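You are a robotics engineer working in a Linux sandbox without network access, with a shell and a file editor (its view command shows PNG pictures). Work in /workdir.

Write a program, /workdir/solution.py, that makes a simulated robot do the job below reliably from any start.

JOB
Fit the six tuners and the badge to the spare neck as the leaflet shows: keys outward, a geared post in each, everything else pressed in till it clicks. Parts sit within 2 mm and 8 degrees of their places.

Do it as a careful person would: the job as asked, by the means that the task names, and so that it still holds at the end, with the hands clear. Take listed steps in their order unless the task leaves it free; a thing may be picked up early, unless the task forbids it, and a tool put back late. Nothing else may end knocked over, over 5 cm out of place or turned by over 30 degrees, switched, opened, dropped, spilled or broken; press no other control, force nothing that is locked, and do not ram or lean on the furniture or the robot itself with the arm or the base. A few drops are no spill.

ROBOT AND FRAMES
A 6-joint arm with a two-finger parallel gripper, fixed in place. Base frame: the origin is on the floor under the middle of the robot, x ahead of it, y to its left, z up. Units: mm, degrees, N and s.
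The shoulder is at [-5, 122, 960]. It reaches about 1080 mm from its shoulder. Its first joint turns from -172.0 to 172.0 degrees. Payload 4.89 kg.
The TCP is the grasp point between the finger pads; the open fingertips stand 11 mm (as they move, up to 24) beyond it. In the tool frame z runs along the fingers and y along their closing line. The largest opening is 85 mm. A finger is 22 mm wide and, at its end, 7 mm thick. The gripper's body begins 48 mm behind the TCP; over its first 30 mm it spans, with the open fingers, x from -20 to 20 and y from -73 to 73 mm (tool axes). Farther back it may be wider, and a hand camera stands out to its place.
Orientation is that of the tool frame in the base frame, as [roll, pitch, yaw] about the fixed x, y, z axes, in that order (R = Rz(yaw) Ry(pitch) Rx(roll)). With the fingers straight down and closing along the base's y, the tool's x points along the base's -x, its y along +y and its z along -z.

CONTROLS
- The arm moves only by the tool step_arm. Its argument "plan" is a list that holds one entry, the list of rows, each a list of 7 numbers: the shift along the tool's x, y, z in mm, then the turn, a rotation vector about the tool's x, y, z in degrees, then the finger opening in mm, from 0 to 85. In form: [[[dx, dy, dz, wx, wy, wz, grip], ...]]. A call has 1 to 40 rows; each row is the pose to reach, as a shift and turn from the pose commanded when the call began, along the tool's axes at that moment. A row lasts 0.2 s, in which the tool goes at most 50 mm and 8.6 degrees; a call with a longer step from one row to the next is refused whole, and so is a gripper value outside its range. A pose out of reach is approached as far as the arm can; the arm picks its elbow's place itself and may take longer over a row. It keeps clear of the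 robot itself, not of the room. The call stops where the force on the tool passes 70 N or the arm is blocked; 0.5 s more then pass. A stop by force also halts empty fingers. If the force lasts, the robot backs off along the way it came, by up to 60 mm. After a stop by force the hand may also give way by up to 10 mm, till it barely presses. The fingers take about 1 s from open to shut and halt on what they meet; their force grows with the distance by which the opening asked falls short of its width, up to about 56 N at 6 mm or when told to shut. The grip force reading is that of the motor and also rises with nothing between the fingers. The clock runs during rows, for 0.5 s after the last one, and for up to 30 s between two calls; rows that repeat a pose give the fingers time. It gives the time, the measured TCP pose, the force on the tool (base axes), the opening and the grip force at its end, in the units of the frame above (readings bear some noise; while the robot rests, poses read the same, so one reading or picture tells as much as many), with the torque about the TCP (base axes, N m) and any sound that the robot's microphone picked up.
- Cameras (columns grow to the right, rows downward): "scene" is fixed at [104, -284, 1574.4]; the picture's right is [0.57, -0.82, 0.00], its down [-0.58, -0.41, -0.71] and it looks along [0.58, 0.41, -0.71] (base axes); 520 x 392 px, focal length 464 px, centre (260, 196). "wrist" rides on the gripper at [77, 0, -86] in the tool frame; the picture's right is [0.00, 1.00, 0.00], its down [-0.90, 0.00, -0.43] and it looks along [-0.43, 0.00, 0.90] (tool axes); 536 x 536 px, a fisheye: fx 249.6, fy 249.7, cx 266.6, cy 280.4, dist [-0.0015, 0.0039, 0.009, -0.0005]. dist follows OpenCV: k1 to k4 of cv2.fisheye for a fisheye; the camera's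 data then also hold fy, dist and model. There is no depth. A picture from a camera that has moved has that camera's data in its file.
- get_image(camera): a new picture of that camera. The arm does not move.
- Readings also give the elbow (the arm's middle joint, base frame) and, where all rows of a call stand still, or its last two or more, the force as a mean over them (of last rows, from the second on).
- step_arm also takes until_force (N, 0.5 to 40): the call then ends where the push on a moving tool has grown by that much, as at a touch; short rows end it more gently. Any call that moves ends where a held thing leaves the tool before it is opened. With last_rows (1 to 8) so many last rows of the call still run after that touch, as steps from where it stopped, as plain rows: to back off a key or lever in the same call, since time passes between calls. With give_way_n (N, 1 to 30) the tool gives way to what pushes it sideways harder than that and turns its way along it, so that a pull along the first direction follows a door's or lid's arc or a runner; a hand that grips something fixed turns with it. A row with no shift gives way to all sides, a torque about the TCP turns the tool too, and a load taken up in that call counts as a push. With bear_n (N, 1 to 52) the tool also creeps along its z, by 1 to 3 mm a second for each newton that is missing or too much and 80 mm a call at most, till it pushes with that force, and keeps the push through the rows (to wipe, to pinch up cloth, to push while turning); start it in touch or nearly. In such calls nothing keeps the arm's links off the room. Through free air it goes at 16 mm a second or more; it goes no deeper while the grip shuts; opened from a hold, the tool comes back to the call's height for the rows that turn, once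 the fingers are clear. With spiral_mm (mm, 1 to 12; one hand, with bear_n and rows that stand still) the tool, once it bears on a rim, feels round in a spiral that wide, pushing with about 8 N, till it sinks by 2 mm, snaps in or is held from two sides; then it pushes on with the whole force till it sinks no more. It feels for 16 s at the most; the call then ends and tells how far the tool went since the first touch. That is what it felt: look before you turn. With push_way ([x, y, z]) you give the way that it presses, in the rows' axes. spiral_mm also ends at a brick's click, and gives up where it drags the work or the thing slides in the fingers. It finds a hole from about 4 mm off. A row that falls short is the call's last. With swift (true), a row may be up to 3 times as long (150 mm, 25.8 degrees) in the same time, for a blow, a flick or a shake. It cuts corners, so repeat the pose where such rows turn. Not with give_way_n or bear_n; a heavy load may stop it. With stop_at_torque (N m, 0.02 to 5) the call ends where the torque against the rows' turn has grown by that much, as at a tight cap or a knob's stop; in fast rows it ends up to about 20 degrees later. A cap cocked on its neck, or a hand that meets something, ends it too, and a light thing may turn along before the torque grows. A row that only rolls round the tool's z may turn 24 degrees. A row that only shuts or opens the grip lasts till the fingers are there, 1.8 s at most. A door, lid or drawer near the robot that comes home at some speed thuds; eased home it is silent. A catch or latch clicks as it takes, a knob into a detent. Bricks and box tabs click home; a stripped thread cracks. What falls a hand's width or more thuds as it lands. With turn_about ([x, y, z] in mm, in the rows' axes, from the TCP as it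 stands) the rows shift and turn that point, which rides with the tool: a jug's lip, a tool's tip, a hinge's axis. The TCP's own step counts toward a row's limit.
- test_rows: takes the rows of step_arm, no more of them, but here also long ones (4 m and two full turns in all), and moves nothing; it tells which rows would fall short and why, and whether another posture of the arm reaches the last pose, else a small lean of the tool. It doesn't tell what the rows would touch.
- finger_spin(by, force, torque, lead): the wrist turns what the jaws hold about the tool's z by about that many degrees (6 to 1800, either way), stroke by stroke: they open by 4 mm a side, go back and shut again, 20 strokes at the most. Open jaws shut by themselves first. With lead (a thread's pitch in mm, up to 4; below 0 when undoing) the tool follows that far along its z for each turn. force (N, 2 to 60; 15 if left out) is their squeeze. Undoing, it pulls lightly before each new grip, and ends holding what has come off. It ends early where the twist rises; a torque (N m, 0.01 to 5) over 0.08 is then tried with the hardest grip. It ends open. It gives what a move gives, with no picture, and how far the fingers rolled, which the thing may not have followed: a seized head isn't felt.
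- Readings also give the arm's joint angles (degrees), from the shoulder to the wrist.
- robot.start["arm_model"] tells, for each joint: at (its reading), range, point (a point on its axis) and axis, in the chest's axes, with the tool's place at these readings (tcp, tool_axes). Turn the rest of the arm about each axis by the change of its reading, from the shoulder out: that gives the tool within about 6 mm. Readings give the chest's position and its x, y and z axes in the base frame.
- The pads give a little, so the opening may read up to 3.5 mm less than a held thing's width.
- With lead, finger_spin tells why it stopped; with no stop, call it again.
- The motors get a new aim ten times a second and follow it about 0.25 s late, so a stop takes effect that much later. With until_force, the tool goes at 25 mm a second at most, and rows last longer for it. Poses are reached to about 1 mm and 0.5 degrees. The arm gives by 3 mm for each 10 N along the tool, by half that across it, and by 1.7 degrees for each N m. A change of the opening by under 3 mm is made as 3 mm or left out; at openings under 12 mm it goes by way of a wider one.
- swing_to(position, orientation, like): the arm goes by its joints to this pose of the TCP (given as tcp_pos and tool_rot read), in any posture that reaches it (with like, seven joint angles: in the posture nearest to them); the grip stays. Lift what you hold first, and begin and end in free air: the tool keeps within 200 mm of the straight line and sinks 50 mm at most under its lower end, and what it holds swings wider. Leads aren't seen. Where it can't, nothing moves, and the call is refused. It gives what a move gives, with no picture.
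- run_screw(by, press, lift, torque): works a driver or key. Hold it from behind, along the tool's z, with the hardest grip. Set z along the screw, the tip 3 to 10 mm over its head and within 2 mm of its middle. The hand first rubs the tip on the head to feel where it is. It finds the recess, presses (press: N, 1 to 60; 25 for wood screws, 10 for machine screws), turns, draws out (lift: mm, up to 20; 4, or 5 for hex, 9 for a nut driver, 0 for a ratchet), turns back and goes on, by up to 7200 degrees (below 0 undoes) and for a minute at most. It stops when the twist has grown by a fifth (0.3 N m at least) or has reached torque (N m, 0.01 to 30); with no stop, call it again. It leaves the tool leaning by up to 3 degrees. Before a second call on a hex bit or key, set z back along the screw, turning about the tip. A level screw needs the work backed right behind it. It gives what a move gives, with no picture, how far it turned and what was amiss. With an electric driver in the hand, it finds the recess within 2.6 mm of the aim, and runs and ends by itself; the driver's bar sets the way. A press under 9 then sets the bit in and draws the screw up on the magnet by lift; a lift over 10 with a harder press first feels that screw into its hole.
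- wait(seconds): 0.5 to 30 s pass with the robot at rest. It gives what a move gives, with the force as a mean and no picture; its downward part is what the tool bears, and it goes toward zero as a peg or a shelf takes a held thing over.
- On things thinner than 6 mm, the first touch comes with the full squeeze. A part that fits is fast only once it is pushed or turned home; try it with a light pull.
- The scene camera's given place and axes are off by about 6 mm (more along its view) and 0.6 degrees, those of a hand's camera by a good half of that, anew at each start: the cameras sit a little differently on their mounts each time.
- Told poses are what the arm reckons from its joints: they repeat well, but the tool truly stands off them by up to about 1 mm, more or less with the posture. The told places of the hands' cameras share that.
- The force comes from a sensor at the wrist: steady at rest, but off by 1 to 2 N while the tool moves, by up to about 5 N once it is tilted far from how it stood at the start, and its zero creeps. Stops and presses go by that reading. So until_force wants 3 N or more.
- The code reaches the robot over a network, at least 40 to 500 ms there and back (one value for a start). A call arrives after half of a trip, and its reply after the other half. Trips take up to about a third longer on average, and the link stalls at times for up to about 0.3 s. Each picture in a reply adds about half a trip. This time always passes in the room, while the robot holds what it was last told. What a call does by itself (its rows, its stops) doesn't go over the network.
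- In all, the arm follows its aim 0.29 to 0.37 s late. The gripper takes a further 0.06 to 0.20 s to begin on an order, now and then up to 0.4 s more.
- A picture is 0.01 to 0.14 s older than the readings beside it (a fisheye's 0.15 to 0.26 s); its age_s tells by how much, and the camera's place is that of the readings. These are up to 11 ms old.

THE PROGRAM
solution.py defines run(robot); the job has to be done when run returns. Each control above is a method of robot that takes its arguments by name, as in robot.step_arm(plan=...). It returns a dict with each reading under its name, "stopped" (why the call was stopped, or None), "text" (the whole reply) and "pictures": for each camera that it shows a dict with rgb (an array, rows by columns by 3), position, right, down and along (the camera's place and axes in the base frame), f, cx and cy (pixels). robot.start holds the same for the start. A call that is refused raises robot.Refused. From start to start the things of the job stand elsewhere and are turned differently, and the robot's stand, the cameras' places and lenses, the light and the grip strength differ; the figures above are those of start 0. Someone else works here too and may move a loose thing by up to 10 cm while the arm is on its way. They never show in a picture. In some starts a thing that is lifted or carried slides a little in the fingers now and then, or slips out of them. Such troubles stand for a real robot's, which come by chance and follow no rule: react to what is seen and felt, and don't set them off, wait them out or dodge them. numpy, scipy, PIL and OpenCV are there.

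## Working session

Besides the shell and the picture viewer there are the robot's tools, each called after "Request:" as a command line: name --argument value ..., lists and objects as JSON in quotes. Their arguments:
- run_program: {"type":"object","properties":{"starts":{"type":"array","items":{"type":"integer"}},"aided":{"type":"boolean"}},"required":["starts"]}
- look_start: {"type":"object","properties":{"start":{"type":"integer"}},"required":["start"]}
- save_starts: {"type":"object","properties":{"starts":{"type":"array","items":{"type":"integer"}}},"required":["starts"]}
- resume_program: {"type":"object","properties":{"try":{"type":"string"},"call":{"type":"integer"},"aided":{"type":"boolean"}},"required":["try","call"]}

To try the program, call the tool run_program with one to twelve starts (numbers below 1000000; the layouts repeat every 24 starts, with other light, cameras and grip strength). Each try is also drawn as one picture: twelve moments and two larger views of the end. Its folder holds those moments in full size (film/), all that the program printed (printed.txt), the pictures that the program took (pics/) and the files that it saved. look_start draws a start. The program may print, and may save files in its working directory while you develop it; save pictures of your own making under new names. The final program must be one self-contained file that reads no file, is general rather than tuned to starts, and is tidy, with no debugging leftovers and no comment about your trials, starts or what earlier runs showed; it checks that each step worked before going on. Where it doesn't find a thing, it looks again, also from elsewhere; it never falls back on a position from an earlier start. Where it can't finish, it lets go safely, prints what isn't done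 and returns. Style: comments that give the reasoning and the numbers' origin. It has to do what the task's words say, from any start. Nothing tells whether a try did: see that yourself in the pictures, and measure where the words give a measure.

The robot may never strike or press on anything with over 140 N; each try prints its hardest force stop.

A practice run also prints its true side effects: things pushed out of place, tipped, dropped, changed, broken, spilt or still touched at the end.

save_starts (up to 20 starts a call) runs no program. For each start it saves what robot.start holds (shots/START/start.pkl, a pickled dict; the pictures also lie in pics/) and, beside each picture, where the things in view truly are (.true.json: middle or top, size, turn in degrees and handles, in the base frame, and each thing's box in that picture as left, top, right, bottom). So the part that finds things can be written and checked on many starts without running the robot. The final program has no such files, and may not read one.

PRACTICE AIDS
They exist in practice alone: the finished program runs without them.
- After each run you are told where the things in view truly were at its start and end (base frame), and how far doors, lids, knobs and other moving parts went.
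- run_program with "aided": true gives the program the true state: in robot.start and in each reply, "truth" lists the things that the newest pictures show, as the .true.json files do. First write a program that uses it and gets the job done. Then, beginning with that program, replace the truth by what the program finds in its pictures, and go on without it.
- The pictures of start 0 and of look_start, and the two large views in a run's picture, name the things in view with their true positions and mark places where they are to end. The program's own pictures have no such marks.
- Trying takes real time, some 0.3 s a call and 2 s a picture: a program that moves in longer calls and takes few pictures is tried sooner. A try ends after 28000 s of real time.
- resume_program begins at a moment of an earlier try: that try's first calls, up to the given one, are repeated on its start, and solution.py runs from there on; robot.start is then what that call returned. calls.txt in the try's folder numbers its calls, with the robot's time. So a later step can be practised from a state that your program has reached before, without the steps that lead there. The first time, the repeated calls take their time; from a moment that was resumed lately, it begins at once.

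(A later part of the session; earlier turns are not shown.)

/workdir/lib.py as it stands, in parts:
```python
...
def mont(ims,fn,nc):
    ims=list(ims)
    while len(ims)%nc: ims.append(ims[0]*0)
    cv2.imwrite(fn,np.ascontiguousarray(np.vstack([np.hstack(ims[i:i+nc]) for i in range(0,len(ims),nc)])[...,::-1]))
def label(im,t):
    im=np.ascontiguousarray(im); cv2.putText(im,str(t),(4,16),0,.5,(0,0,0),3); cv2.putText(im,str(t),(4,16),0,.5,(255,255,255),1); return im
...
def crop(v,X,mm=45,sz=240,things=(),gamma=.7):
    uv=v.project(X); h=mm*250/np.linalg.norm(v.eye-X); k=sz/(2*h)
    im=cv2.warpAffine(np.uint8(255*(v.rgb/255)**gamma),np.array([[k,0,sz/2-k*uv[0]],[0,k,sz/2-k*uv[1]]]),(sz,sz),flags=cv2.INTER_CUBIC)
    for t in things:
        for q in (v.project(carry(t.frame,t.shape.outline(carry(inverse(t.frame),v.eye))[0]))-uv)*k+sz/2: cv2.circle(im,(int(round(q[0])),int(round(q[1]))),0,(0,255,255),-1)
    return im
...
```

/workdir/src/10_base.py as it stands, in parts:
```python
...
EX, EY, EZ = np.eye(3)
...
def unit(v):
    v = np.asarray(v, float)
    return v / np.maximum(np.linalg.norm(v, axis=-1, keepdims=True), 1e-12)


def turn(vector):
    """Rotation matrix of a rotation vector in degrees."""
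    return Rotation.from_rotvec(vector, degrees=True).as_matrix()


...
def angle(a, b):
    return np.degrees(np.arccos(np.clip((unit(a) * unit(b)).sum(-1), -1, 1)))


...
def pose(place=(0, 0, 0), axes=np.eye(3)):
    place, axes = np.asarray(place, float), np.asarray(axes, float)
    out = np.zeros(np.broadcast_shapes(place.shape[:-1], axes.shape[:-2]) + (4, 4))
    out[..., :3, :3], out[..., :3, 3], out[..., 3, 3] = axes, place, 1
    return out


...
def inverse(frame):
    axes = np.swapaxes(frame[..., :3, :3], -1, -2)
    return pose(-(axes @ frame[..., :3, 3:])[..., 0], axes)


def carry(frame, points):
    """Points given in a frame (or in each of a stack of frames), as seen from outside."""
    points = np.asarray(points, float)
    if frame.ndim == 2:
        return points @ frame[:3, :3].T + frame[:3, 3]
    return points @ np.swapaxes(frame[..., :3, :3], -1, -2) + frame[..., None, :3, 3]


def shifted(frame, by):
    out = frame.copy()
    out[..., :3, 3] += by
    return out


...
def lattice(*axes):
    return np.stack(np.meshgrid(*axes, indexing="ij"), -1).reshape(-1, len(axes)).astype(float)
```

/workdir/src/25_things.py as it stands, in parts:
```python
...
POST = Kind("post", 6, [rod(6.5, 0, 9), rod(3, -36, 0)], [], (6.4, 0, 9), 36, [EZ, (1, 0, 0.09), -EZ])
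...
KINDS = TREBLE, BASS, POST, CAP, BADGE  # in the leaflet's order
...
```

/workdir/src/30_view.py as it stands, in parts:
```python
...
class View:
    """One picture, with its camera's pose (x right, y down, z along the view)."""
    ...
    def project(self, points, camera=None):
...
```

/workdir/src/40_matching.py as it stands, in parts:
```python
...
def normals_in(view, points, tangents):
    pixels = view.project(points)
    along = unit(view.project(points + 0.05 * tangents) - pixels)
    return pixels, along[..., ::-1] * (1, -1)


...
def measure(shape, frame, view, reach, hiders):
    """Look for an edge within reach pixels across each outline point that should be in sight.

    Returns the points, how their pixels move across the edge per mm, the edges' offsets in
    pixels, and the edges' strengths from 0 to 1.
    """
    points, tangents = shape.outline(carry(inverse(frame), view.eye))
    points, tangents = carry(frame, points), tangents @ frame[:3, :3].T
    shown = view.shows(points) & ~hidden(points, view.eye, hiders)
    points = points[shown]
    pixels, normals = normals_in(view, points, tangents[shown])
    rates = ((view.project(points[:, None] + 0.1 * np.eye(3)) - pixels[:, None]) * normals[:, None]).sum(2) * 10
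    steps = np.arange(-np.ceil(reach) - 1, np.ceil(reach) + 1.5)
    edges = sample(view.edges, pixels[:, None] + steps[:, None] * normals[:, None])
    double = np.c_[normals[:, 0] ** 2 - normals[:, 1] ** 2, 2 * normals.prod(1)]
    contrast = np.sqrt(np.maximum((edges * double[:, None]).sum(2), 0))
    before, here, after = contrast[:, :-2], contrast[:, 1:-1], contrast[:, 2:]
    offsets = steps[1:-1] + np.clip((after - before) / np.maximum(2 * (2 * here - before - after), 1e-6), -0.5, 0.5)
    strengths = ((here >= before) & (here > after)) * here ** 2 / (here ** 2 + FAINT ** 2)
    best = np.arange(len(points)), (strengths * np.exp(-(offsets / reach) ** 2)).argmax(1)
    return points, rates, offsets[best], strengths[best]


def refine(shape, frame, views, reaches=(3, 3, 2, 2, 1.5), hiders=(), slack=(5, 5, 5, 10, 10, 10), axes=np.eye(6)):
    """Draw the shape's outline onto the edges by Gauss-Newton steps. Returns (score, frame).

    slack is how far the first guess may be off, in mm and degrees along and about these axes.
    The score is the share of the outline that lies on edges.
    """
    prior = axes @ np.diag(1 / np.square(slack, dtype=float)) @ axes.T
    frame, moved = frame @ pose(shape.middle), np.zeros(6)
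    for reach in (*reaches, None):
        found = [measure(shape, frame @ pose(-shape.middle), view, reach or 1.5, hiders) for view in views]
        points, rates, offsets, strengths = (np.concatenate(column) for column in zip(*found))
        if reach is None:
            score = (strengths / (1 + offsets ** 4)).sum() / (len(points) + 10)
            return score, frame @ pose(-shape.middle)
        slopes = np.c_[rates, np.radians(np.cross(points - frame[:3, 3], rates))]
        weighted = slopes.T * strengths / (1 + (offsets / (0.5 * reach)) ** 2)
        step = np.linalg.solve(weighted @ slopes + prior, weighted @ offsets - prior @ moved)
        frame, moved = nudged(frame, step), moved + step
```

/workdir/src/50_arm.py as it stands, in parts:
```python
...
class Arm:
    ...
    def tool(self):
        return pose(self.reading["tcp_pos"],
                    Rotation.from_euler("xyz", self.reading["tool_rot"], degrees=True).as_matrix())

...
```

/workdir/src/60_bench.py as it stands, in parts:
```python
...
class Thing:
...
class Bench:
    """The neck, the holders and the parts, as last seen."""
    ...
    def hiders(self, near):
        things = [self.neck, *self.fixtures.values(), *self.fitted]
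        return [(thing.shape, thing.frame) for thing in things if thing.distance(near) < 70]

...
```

```bash
cd /workdir; cut -c1-230 runs/011_start0/dev.log | grep -v '>take\|>lower\|>release\|>press_home\|<press_home\|>inspect\|>bring' | head -150
```

```text
  24  neck [765.3  99.4 740.4] 0.05617929763133537 mount [ 75.3   4.2 -88.2]
  24  >survey [9]
  97   found <tr [-116.1  381.8   12.3] tilt 46 key 9 s0.65> <tr [-69.5 268.   11.9] tilt 48 key -131 s0.57> <tr [-241.6  -18.6   10. ] tilt 21 key 136 s0.46>
  97   found <ba [-64.  377.9  12.4] tilt 46 key 95 s0.62> <ba [-172.   271.9   22.7] tilt 2 key -179 s0.58> <ba [-238.7  207.9   10.1] tilt 21 key -97 s0.54>
  97   found <po [  85.6 -143.6   22.8] tilt 1 key 90 s0.61> <po [-193.6 -116.4   23.2] tilt 1 key 90 s0.54> <po [  46.8 -323.6   23.2] tilt 1 key 90 s0.53> <po [ 42.2 131.9  20.9] tilt 10 key 90 s0.52> <po [  10.9 -283.6   23.2] 
  97   found <ca [  51.6 -227.3   23.2] tilt 0 key 90 s0.54> <ca [   8.7 -227.2   23. ] tilt 0 key 90 s0.51> <ca [ -33.9 -227.2   22.8] tilt 0 key 90 s0.48> <ca [-163.  -226.9   23. ] tilt 0 key 90 s0.47> <ca [ -77.  -226.7   23.3
  97   found <ba [ 92.3 107.2   6. ] tilt 0 key 90 s0.59>
  97  >clear_head
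  97  >fit treble tuner @[ 22.  -44.1  49. ]
 112   <inspect <treble tuner [-115.7  382.    11.9] tilt 47 key 9 s0.69>
 116    <grasp <plan 9.1 tilt 37>
 121     lastlook pic37 s0.76 moved [ 0.1 -0.2 -0. ] [0. 0. 0.]
 123     send#79 t145.5 {'until_force': 5} @[-134.6  367.9   39.7] off [ 0.5 -0.2  0.5] tilt 37 F [1.9, -0.1, -0.1] w 26.9 [] 
 127     send#81 t151.7 {'until_force': 20} @[-135.   367.9  117.3] off [-0.4  0.  -0.6] tilt 37 F [1.6, 0.0, -0.9] w 17.9 [] 
 130      regard pic38 s0.64 moved [-0.1 -0.  -0.1] [ 0.1 -0.5  0.3] lean 10 truth-est [ 1.1 -0.3  0.5] tilt 1 vs 1
 133      send#84 t159.6 {'until_force': 5} @[ 21.6 -32.8  90.1] off [-0.4  0.2  9.5] tilt 10 F [-1.0, -0.8, 1.3] w 17.9 [] stopped in row 18: the force on the tool changed by as much as was asked; t
 133     <lower 9.51
 139     send#85 t166.8 {'bear_n': 30, 'spiral_mm': 3} @[ 21.9 -33.   81. ] off [ 0.3 -0.2 -9.1] tilt 9 F [-0.34, -0.4, 8.16] w 17.9 ['the tool went since the first touch: [-0.1, -0.3, -1.2]', 'heard: snap'] stopped in row 5: it s
 140     <release <treble tuner [ 39.  -47.6  52. ] tilt 1 key -1 s0.64>
 140  >fit treble tuner @[22. -0. 49.]
 148   <inspect <treble tuner [-69.4 268.   12.5] tilt 47 key -129 s0.63>
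 149    <grasp <plan 8.9 tilt 47>
 154     lastlook pic42 s0.55 moved [ 0.4  0.2 -0. ] [ 0.  0. -0.]
 156     send#99 t194.0 {'until_force': 5} @[-65.4 293.   37.3] off [0.4 0.1 0.1] tilt 47 F [1.1, -0.9, 1.5] w 26.9 [] 
 160     send#101 t200.2 {'until_force': 20} @[-65.9 293.3 115.1] off [-0.5  0.2  0.2] tilt 47 F [0.2, -1.6, 1.0] w 17.9 [] 
 167      regard pic43 s0.54 moved [-0.4 -0.  -0.3] [-0.  -0.7  0.5] lean 1 truth-est [0.7 0.1 1.7] tilt 1 vs 1
 170      send#105 t212.8 {'until_force': 5} @[21.9  8.1 90.3] off [ 0.   0.3 10.3] tilt 0 F [-0.6, -0.2, 0.5] w 17.9 [] stopped in row 18: the force on the tool changed by as much as was asked; t
 170     <lower 10.28
 173     send#106 t216.0 {'bear_n': 30, 'spiral_mm': 3} @[22.1  8.2 82. ] off [ 0.2  0.1 -8.3] tilt 1 F [-1.77, 0.48, 8.96] w 17.9 ['the tool went since the first touch: [0.3, 0.1, -8.4]'] stopped in row 5: it sank and bears again
 180     send#107 t223.9 {'bear_n': 52, 'spiral_mm': 5} @[22.   9.3 77. ] off [-0.1  1.1 -5. ] tilt 3 F [-1.07, 0.24, 12.31] w 17.9 ['the tool went since the first touch: [-0.3, 1.1, -4.9]', 'heard: snap'] stopped in row 5: it san
 182     <release <treble tuner [38.8 -3.9 49.2] tilt 4 key -0 s0.54>
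 182  >fit treble tuner @[22.  44.1 49. ]
 189   <inspect <treble tuner [-241.5  -18.5    9.2] tilt 20 key 137 s0.46>
 189    <grasp <plan 7.0 tilt 20>
 193     lastlook pic47 s0.50 moved [ 0.2  0.3 -0. ] [-0.  -0.  -0.6]
 195     send#121 t248.5 {'until_force': 5} @[-231.   -28.1   42. ] off [ 1.3 -0.1  0.4] tilt 20 F [-1.4, -0.4, 1.4] w 27.7 [] 
 199     send#123 t254.7 {'until_force': 20} @[-231.7  -28.3  120.3] off [-0.7 -0.2 -0.4] tilt 20 F [-1.8, -1.4, 0.3] w 17.9 [] 
 204      regard pic48 s0.57 moved [-0.6  0.1 -0.4] [-0.   1.4 -1.2] lean 2 truth-est [ 1.  -0.4  0.1] tilt 3 vs 1
 207      send#126 t264.0 {'until_force': 5} @[22.1 52.7 89.6] off [-0.1  0.1  9.6] tilt 2 F [-0.8, -0.5, 0.2] w 17.9 [] stopped in row 18: the force on the tool changed by as much as was asked; t
 207     <lower 9.65
 210     send#127 t268.6 {'bear_n': 30, 'spiral_mm': 3} @[22.2 52.5 78.9] off [  0.1  -0.2 -10.7] tilt 3 F [-1.18, -0.41, 9.02] w 17.9 ['the tool went since the first touch: [0.2, -0.2, -10.6]', 'heard: snap'] stopped in row 5: it
 212     <release <treble tuner [38.9 40.  50.8] tilt 1 key 0 s0.57>
 212  >fit bass tuner @[-22.  -44.1  49. ]
 219   <inspect <bass tuner [-63.7 378.2  12. ] tilt 47 key 96 s0.65>
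 221    <grasp <plan 9.0 tilt 37>
 225     lastlook pic52 s0.63 moved [0.5 0.2 0. ] [-0.  -0.  -0.3]
 227     send#141 t293.8 {'until_force': 5} @[-78.8 355.4  35.3] off [ 0.  -0.  -0.8] tilt 37 F [2.2, -0.7, -0.3] w 26.9 [] 
 231     send#143 t300.0 {'until_force': 20} @[-78.8 355.6 114.3] off [-0.1  0.2  0.3] tilt 37 F [2.4, -1.0, -2.0] w 17.9 [] 
 235      regard pic53 s0.49 moved [-0.4  0.1 -0.2] [-0.4 -3.3  1.9] lean 14 truth-est [0.5 0.4 0.8] tilt 1 vs 3
 238      send#146 t308.5 {'until_force': 5} @[-22.  -37.7  91.6] off [0.1 0.4 9.3] tilt 13 F [-0.4, -1.0, 1.3] w 17.9 [] stopped in row 18: the force on the tool changed by as much as was asked; t
 238     <lower 9.31
 240     send#147 t311.4 {'bear_n': 30, 'spiral_mm': 3} @[-21.9 -37.8  83.4] off [ 0.1 -0.1 -8.2] tilt 14 F [-2.15, -0.81, 9.96] w 17.9 ['the tool went since the first touch: [0.1, -0.1, -8.4]'] stopped in row 5: it sank and bears
 246     send#148 t318.8 {'bear_n': 52, 'spiral_mm': 5} @[-22.1 -37.1  77.2] off [-0.2  0.7 -6.2] tilt 16 F [-1.24, -0.61, 12.51] w 17.9 ['the tool went since the first touch: [-0.2, 0.5, -5.9]', 'heard: snap'] stopped in row 5: i
 248     <release <bass tuner [-39.1 -47.5  46.9] tilt 3 key 179 s0.49>
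 248  >fit bass tuner @[-22.   0.  49.]
 256   <inspect <bass tuner [-171.8  272.1   22.6] tilt 3 key -180 s0.58>
 257    <grasp <plan 6.9 tilt 3>
 262     lastlook pic57 s0.67 moved [ 0.2 -0.  -0. ] [-0.  -0.   0.2]
 264     send#162 t345.4 {'until_force': 5} @[-154.6  281.3   51.5] off [ 0.6 -0.5 -0.4] tilt 2 F [-0.1, -1.1, -0.6] w 26.9 [] 
 269     send#164 t351.3 {'until_force': 20} @[-155.1  281.7  118.7] off [-0.2 -0.1 -0.1] tilt 2 F [0.6, -0.8, -1.4] w 17.9 [] 
 272      regard pic58 s0.62 moved [ 0.  -0.1  0. ] [-0.  -2.2  1.2] lean 2 truth-est [ 0.6 -0.1  0.8] tilt 2 vs 2
 275      send#167 t358.3 {'until_force': 5} @[-22.    7.   89.7] off [ 0.2 -0.1  9.7] tilt 2 F [0.0, -1.2, 0.4] w 17.9 [] stopped in row 16: the force on the tool changed by as much as was asked; t
 275     <lower 9.66
 278     send#168 t362.1 {'bear_n': 30, 'spiral_mm': 3} @[-22.1   7.1  79.9] off [-0.1  0.1 -9.8] tilt 1 F [-1.93, -0.36, 9.17] w 17.9 ['the tool went since the first touch: [0.1, 0.0, -9.8]', 'heard: snap'] stopped in row 5: it s
 280     <release <bass tuner [-39.1  -3.4  51.5] tilt 1 key 179 s0.62>
 280  >fit bass tuner @[-22.   44.1  49. ]
 287   <inspect <bass tuner [-238.7  208.     9.7] tilt 22 key -97 s0.59>
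 288    <grasp <plan 6.7 tilt 22>
 291     lastlook pic62 s0.58 moved [ 0.4  0.3 -0. ] [0.  0.  0.6]
 293     send#182 t386.1 {'until_force': 5} @[-237.5  220.3   41.8] off [-0.2 -0.5 -0.5] tilt 22 F [-0.5, -0.3, -0.4] w 27.2 [] 
 298     send#184 t392.3 {'until_force': 20} @[-238.   220.6  120.1] off [-0.5  0.3  0.2] tilt 22 F [-0.8, -0.8, -0.8] w 17.9 [] 
 302      regard pic63 s0.60 moved [-0.4 -0.1 -0.3] [-0.  -2.3  0.9] lean 2 truth-est [ 0.7 -1.1  0.3] tilt 1 vs 3
 305      send#187 t400.3 {'until_force': 5} @[-21.4  51.7  89.8] off [0.7 0.5 9.9] tilt 2 F [0.2, -0.8, 0.3] w 17.9 [] stopped in row 18: the force on the tool changed by as much as was asked; t
 305     <lower 9.95
 310     send#188 t405.0 {'bear_n': 30, 'spiral_mm': 3} @[-21.8  51.3  81.1] off [-0.4 -0.4 -8.7] tilt 1 F [-1.39, -0.65, 8.53] w 17.9 ['the tool went since the first touch: [-0.2, -0.5, -9.1]'] stopped in row 5: it sank and bears
 317     send#189 t412.6 {'bear_n': 52, 'spiral_mm': 5} @[-21.7  51.7  77.5] off [ 0.1  0.4 -3.6] tilt 1 F [-1.05, -0.32, 11.44] w 17.9 ['the tool went since the first touch: [-0.2, 0.4, -3.5]', 'heard: snap'] stopped in row 5: it
 319     <release <bass tuner [-38.7  40.1  49.7] tilt 3 key 179 s0.60>
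 319  >fit post @[ 22.  -44.1  54.7]
 326   <inspect <post [  84.7 -143.2   23.2] tilt 1 key 90 s0.50>
 329    <grasp <plan 5.4 tilt 1>
 334     lastlook pic67 s0.38 moved [ 0.2 -0.1 -0. ] [-0.  -0.   0.1]
 336     send#203 t438.9 {'until_force': 5} @[  85.8 -143.8   64. ] off [ 0.3 -0.4  0.3] tilt 1 F [0.1, -0.7, 0.1] w 22.4 [] 
 340     send#205 t445.1 {'until_force': 20} @[  85.8 -143.6  141.2] off [ 0.   0.2 -0.3] tilt 1 F [0.1, -0.7, -0.2] w 12.3 [] 
 340    >set_down @[ 22.  -44.1  65.2]
 342      regard pic68 s0.40 moved [0. 0. 0.] [-0.   0.5 -0.3] lean 1 truth-est [0.  0.5 1. ] tilt 0 vs 1
 346      send#208 t453.7 {'until_force': 5} @[ 22.2 -44.2  93.2] off [ 0.6 -0.1  0.5] tilt 1 F [0.3, -1.3, -0.4] w 12.3 [] 
 346     <lower 0.74
 347     <release <post [ 22.6 -44.2  52.2] tilt 0 key 45 s0.40>
 347    <set_down <post [ 22.6 -44.2  52.2] tilt 0 key 45 s0.40>
 347  >fit post @[22.  -0.  54.7]
 353   <inspect <post [-193.7 -116.5   23. ] tilt 1 key 90 s0.55>
 356    <grasp <plan 5.1 tilt 1>
 361     lastlook pic72 s0.56 moved [-0.   0.2 -0. ] [ 0.  -0.  -0.6]
 362     send#222 t477.9 {'until_force': 5} @[-192.7 -116.2   64. ] off [ 0.2 -0.1  0.5] tilt 2 F [-0.2, -1.2, 0.0] w 22.4 [] 
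 366     send#224 t484.1 {'until_force': 20} @[-193.2 -115.7  141.1] off [-0.5  0.5 -0.5] tilt 2 F [0.2, -0.5, -0.9] w 12.3 [] 
 366    >set_down @[22.   0.  65.2]
 368      regard pic73 s0.39 moved [-0.2  0.  -0.1] [ 0.  -0.2 -0. ] lean 0 truth-est [0.3 0.7 1.5] tilt 1 vs 0
 371      send#227 t490.6 {'until_force': 5} @[ 22.8  -0.1 117.3] off [ 0.6 -0.1 24.6] tilt 0 F [-1.2, -1.2, -0.3] w 12.3 [] stopped in row 15: the force on the tool changed by as much as was asked; t
 371     <lower 24.63
 378     send#228 t498.0 {'bear_n': 10, 'spiral_mm': 4} @[21.1 -0.2 88.4] off [ -1.7  -0.1 -28.9] tilt 1 F [-0.43, 0.09, 5.19] w 12.3 ['the tool went since the first touch: [-1.5, -0.1, 0.1]'] stopped in row 5: it sank and bears a
 379     <release <post [22.  -0.2 47.4] tilt 1 key 105 s0.39>
 379    <set_down <post [22.  -0.2 47.4] tilt 1 key 105 s0.39>
 379  >fit post @[22.  44.1 54.7]
 386   <inspect <post [  47.  -324.    22.1] tilt 0 key 90 s0.47>
 388    <grasp <plan 5.1 tilt 0>
 391     lastlook pic77 s0.55 moved [ 0.2  0.  -0. ] [0. 0. 0.]
 393     send#242 t521.4 {'until_force': 5} @[  47.2 -324.2   62.7] off [-0.  -0.2  0.1] tilt 0 F [-0.2, -1.6, 0.2] w 22.1 [] 
 397     send#244 t527.7 {'until_force': 20} @[  47.1 -324.1  140.4] off [-0.1  0.1 -0.8] tilt 0 F [-0.3, -0.9, -1.1] w 12.0 [] 
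 397    >set_down @[22.  44.1 65.2]
 400      regard pic78 s0.44 moved [0.1 0.  0.1] [-0.   0.6 -0.3] lean 1 truth-est [ 0.4  0.9 -0.4] tilt 1 vs 1
 404      send#247 t537.1 {'until_force': 5} @[22.2 43.7 92.8] off [ 0.5 -0.2  0.3] tilt 1 F [-0.2, -1.2, 0.2] w 12.0 [] 
 404     <lower 0.61
 405     <release <post [22.6 44.1 52. ] tilt 0 key 120 s0.44>
 405    <set_down <post [22.6 44.1 52. ] tilt 0 key 120 s0.44>
 405  >fit post @[-22.  -44.1  54.7]
 411   <inspect <post [ 42.7 131.3  21.8] tilt 9 key 90 s0.54>
 413    <grasp <plan 7.7 tilt 9>
 418     lastlook pic82 s0.52 moved [-0.2 -0.4 -0. ] [-0.   0.  -0.1]
 420     send#261 t560.9 {'until_force': 5} @[ 46.3 130.8  63.1] off [-0.7 -0.1  0.4] tilt 9 F [-0.1, -0.4, 0.1] w 22.1 [] 
 423     send#263 t567.3 {'until_force': 20} @[ 42.7 123.8 141.4] off [ 0.4 -0.1 -0.6] tilt 9 F [-0.5, 0.0, -0.2] w 12.9 [] 
 423    >set_down @[-22.  -44.1  65.2]
 426      regard pic83 s0.20 moved [1.7 0.  0.9] [-0.2  6.8 -2.6] lean 7 truth-est [-1.8 -1.4 -1.2] tilt 6 vs 7
 428      send#266 t572.9 {'until_force': 5} @[-18.6 -45.3 127.4] off [-0.4 -0.  33.1] tilt 7 F [0.4, -0.9, -0.4] w 12.9 [] stopped in row 11: the force on the tool changed by as much as was asked; t
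 428     <lower 33.15
 436     send#267 t582.3 {'bear_n': 10, 'spiral_mm': 4} @[-21.2 -42.4 117. ] off [ -2.6   2.9 -10.4] tilt 7 F [-0.96, -1.25, 6.73] w 12.3 ['the tool went since the first touch: [-2.7, 2.8, -10.3]'] stopped in row 5: it sank and be
 436    !set_down Setback('the post does not go down')
 436   !bring Setback('the post does not go down')
 436   >recover post [ 42.2 131.9  20.9]
 438    regard pic84 s0.34 moved [-0.3  0.  -0.2] [-0.  -0.8 -0.1] lean 6 truth-est [-2.6  0.2 -1.4] tilt 13 vs 1
 438    <placing <plan 1.4>
 438    >set_down @[-162.9 -174.5   42.5]
 441      regard pic85 s0.42 moved [-0.5 -0.  -0.3] [ 0.  -2.3  0.4] lean 4 truth-est [-1.5  0.1 -0.7] tilt 12 vs 2
 445      send#272 t592.0 {'until_force': 5} @[-158.  -177.9  102.7] off [ 0.4 -0.5 31.9] tilt 4 F [-0.4, -0.8, 0.1] w 12.3 [] stopped in row 23: the force on the tool changed by as much as was asked; t
 445     <lower 31.93
 465     send#273 t609.4 {'bear_n': 10, 'spiral_mm': 4} @[-157.2 -176.5   94.8] off [ 0.8  1.4 -7.9] tilt 4 F [-0.97, 0.04, 7.0] w 12.0 ['the tool went since the first touch: [0.6, 1.6, -7.8]'] 
 465    !set_down Setback('the post does not go down')
 465   !recover Setback('the post does not go down')
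 465  !fit Setback('the post does not go down')
Traceback (most recent call last):
  File "solution.py", line 1529, in fit
    self.bring(self.inspect(thing), seat, 10 + 5 * attempt)
    ~~~~~~~~~~^^^^^^^^^^^^^^^^^^^^^^^^^^^^^^^^^^^^^^^^^^^^^
  File "solution.py", line 1590, in w
    try: r = fn(self, *a, **k)
             ~~^^^^^^^^^^^^^^^
  File "solution.py", line 1499, in bring
    (self.worker.set_down if kind is POST else self.worker.press_home)(plan.target)
    ~~~~~~~~~~~~~~~~~~~~~~~~~~~~~~~~~~~~~~~~~~~~~~~~~~~~~~~~~~~~~~~~~~^^^^^^^^^^^^^
  File "solution.py", line 1590, in w
    try: r = fn(self, *a, **k)
```

View /workdir/runs/011_start0/film.png

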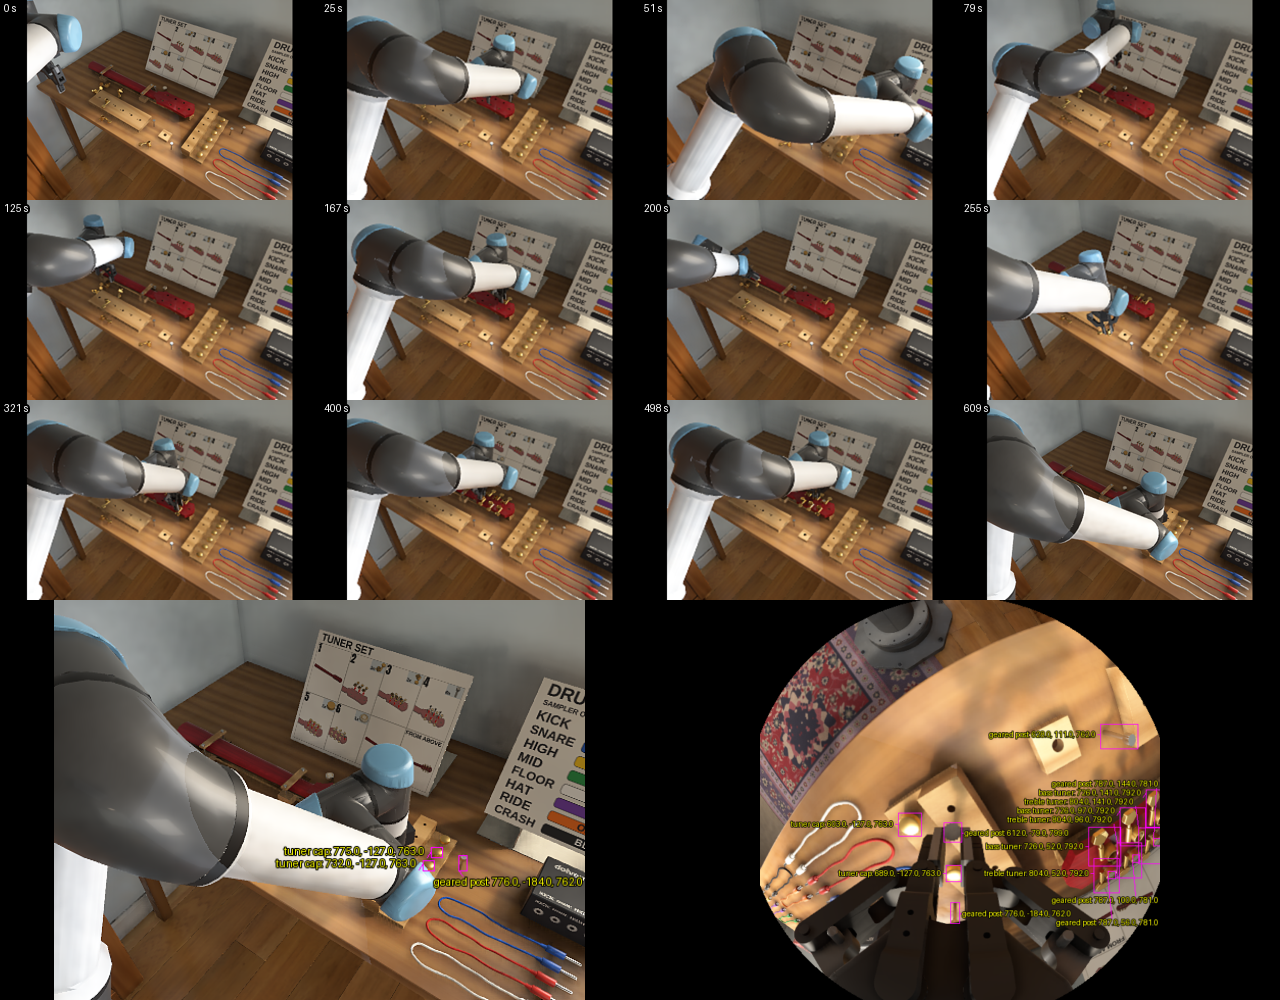

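```bash
cd /workdir; export OMP_NUM_THREADS=1 OPENBLAS_NUM_THREADS=1; cat >> lib.py <<'E'
def load(run):
    D=pickle.load(open(glob.glob(f'/workdir/runs/{run}/dev.pkl')[0],'rb')); D['V']=[View(p,T@D['mount'],T,w) for p,T,w,_ in D['pics']]; return D
def heldpics(D,sel=None,sz=200,over=True):
    ims=[]
    for i,k,a,b in D['held']:
        if sel is None or sel(i,KINDS[k]):
            v=D['V'][i]; t=Thing(KINDS[k],v.tool@b); ims.append(label(crop(v,t.middle,32 if k<3 else 22,sz,[t] if over else []),i))
    return ims
E
cat > t_a.py <<'E'
from lib import *
D=load('011_start0'); ims=[]
for i,k,a,b in D['last'][-1:]:
    for j in range(i-3,i+1):
        t=Thing(KINDS[k],b); ims.append(label(crop(D['V'][j],t.middle,35,300,[t]),j))
ims+=heldpics(D,lambda i,k:i>75,300)+heldpics(D,lambda i,k:i>75,300,False)+heldpics(D,lambda i,k:40<i<60,300)
mont(ims,'v/a.png',4)
print([t for t in D['pics'][82][3] if 'post' in t['name'] and t['centre'][1]>200])
E
python t_a.py
```

```text
[{'name': 'geared post', 'centre': [806.0, 229.0, 762.0], 'size': [13.0, 13.0, 45.0], 'yaw': -117.0, 'tilt': 15, 'foot_top_z': [739.0, 786.0]}]
```

View /workdir/v/a.png

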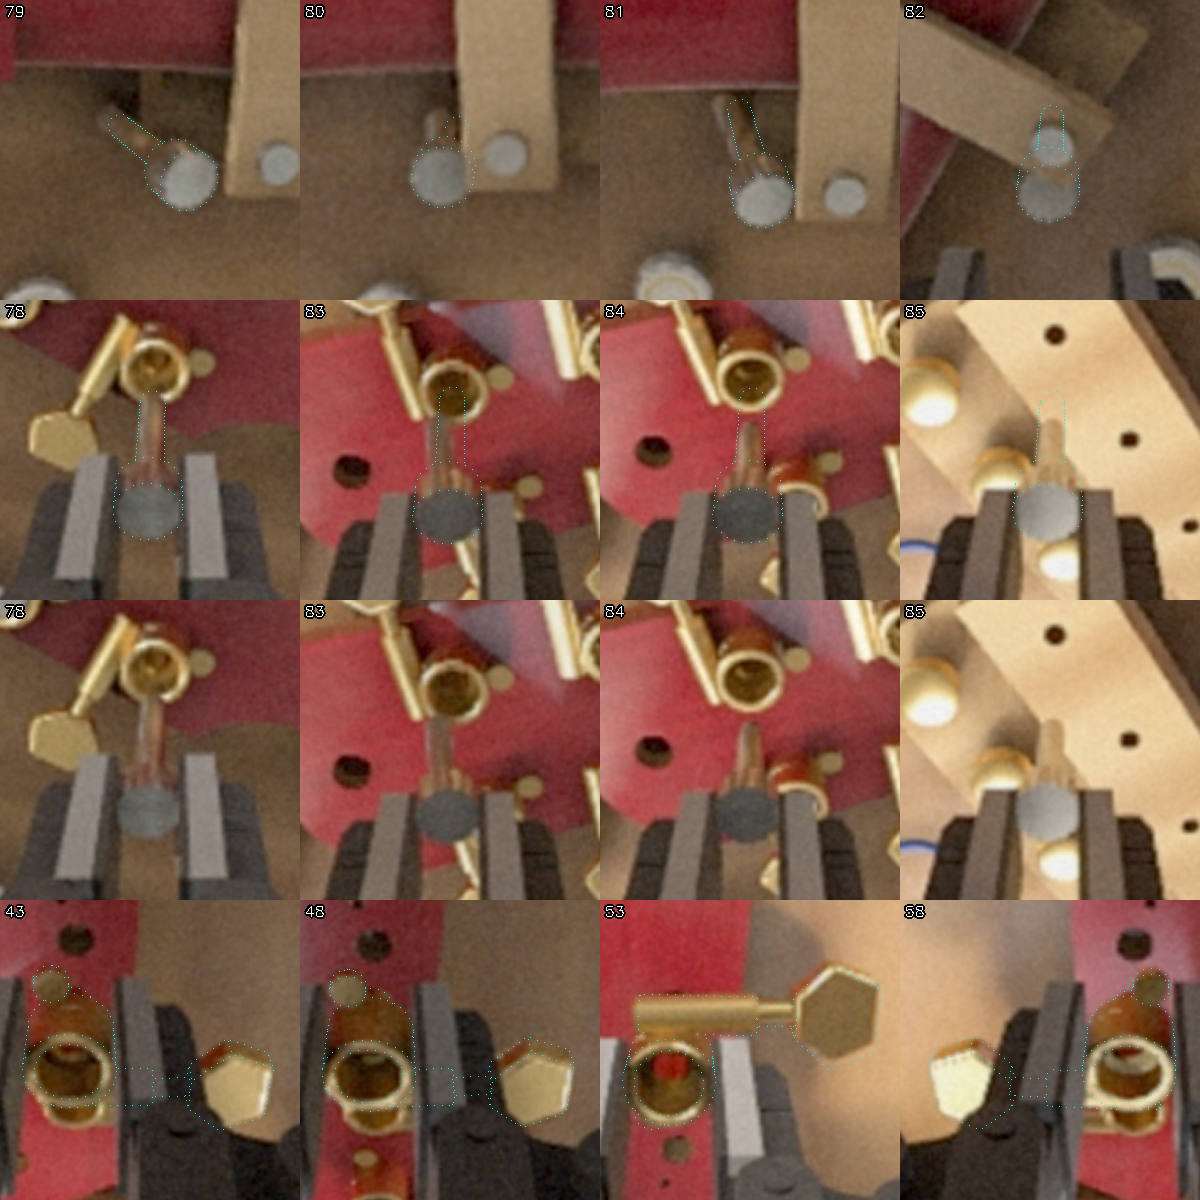

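```bash
cd /workdir; export OMP_NUM_THREADS=1 OPENBLAS_NUM_THREADS=1; python - <<'E'
s=open('src/40_matching.py').read()
s=s.replace('''    Returns the points, how their pixels move across the edge per mm, the edges' offsets in
    pixels, and the edges' strengths from 0 to 1.
''','''    Returns the points, how their pixels move across the edge per mm, the edges' offsets in
    pixels, the edges' strengths from 0 to 1, and how many pixels of outline each point stands for.
''')
s=s.replace('''    points = points[shown]
    pixels, normals = normals_in(view, points, tangents[shown])
''','''    points, tangents = points[shown], tangents[shown]
    pixels, normals = normals_in(view, points, tangents)
    lengths = np.linalg.norm(view.project(points + shape.spacing * tangents) - pixels, axis=1)
''')
s=s.replace('''    return points, rates, offsets[best], strengths[best]
''','''    return points, rates, offsets[best], strengths[best], lengths


def support(shape, frame, views, hiders=()):
    """Pixels of outline that lie on edges, beyond the fifth that chance gives.

    Unlike a share, it also tells a shaft that is drawn too short from the true one.
    """
    found = [measure(shape, frame, view, 1.5, hiders) for view in views]
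    return sum(lengths @ (strengths / (1 + offsets ** 4) - 0.2) for _, _, offsets, strengths, lengths in found)


def swivelled(kind, frame, turns):
    """The frame turned about the middle of the part's round wall by each of these rotation vectors."""
    pivot = carry(frame, np.mean(kind.wall[1:]) * EZ)
    return pose(pivot, turn(turns)) @ shifted(frame, -pivot)
''')
s=s.replace('points, rates, offsets, strengths = (np','points, rates, offsets, strengths, _ = (np')
open('src/40_matching.py','w').write(s)
E
cat > t_a.py <<'E'
from lib import *
D=load('011_start0'); B=Bench(D['neck'])
for i,k,a,b in D['last']:
    if k!=2: continue
    t0=time.time(); V=D['V'][i-3:i]; t=Thing(POST,a); H=B.hiders(t.middle)
    g=lattice(*[np.arange(-24,25,4)]*2,[0]); g=g[np.linalg.norm(g,axis=1)<26]
    F=swivelled(POST,a,g@a[:3,:3].T); S=np.array([support(POST,f,V,H) for f in F]); o=np.argsort(-S)[:4]
    print(i,'%.1f'%support(POST,a,V,H),S[o],g[o][:,:2].tolist(),round(time.time()-t0,1))
    for j in o[:3]:
        sc,f=refine(POST,F[j],V,(2,2,1.5),H,(2,2,1,5,5,5)); print('    %.2f %.1f tilt %.1f'%(sc,support(POST,f,V,H),angle(f[:3,2],EZ)))
for i,k,a,b in D['held']:
    if k!=2: continue
    v=D['V'][i]; R=v.tool[:3,:3]; a=v.tool@a
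    sight=unit((carry(inverse(v.tool)@a,4.5*EZ)-D['mount'][:3,3])*(1,0,1)); out=[]
    axes=block_diag(*(R@np.array([np.cross(EY,way),EY,way]).T for way in (sight,R.T@a[:3,2])))
    sw=np.arange(-27,28,3)
    for w in sw:
        c=[refine(POST,f,[v],(2,1.5),slack=(1,.3,.05,3,.05,1),axes=axes)[1] for f in swivelled(POST,a,np.array([axes[3:,3:]@(ck,w,0) for ck in (-4,0,4)]))]
        out.append(max(support(POST,f,[v]) for f in c))
    tr=[t['tilt'] for t in D['pics'][i][3] if 'post' in t['name'] and t['centre'][2]>815]
    print(i,tr,np.round(out).astype(int),sw[np.argmax(out)])
E
python t_a.py
```

```text
67 144.6 [144.6 112.1 103.5 103.1] [[0.0, 0.0], [0.0, 4.0], [4.0, 4.0], [0.0, -4.0]] 0.6
    0.50 143.6 tilt 1.0
    0.49 139.5 tilt 2.1
    0.43 126.7 tilt 4.6
72 163.2 [163.2 130.5 128.3 113.4] [[0.0, 0.0], [0.0, -4.0], [0.0, 4.0], [4.0, 0.0]] 0.4
    0.56 163.8 tilt 1.4
    0.56 152.3 tilt 1.6
    0.52 154.2 tilt 3.4
77 131.1 [131.1  98.5  88.1  81.9] [[0.0, 0.0], [0.0, 4.0], [0.0, -4.0], [4.0, 4.0]] 0.4
    0.47 131.1 tilt 0.1
    0.45 127.7 tilt 0.8
    0.46 125.4 tilt 0.5
82 121.0 [121.  116.9 114.4 113.9] [[0.0, 0.0], [-4.0, 4.0], [-4.0, 0.0], [-8.0, 4.0]] 0.6
    0.53 122.1 tilt 9.7
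    0.66 183.3 tilt 15.1
    0.65 177.4 tilt 15.0
68 [0] [11 11  9  5  6  3 12 14 17 27 27 27 29 22 29 24 17 11 16] 9
73 [1] [ 8  9  9  7  8  8 24 26 28 28 30 31 26 21 29 23 24 24 25] 6
78 [1] [12 14 14 15 12 17 24 27 30 32 29 33 28 22 20 23 22 28 20] 6
83 [6] [22 25 21 19 15 14 13 17 11  6 13 24 24 31 20 19 16 16 17] 12
84 [13] [12 11 12 11 30 26 32 32 29 26 27 19 22 21 20 22 24 18 12] -6
85 [12] [10  8  8 13 19 32 33 33 34 32 26 20 19 15 15 14 11  7 14] -3
```

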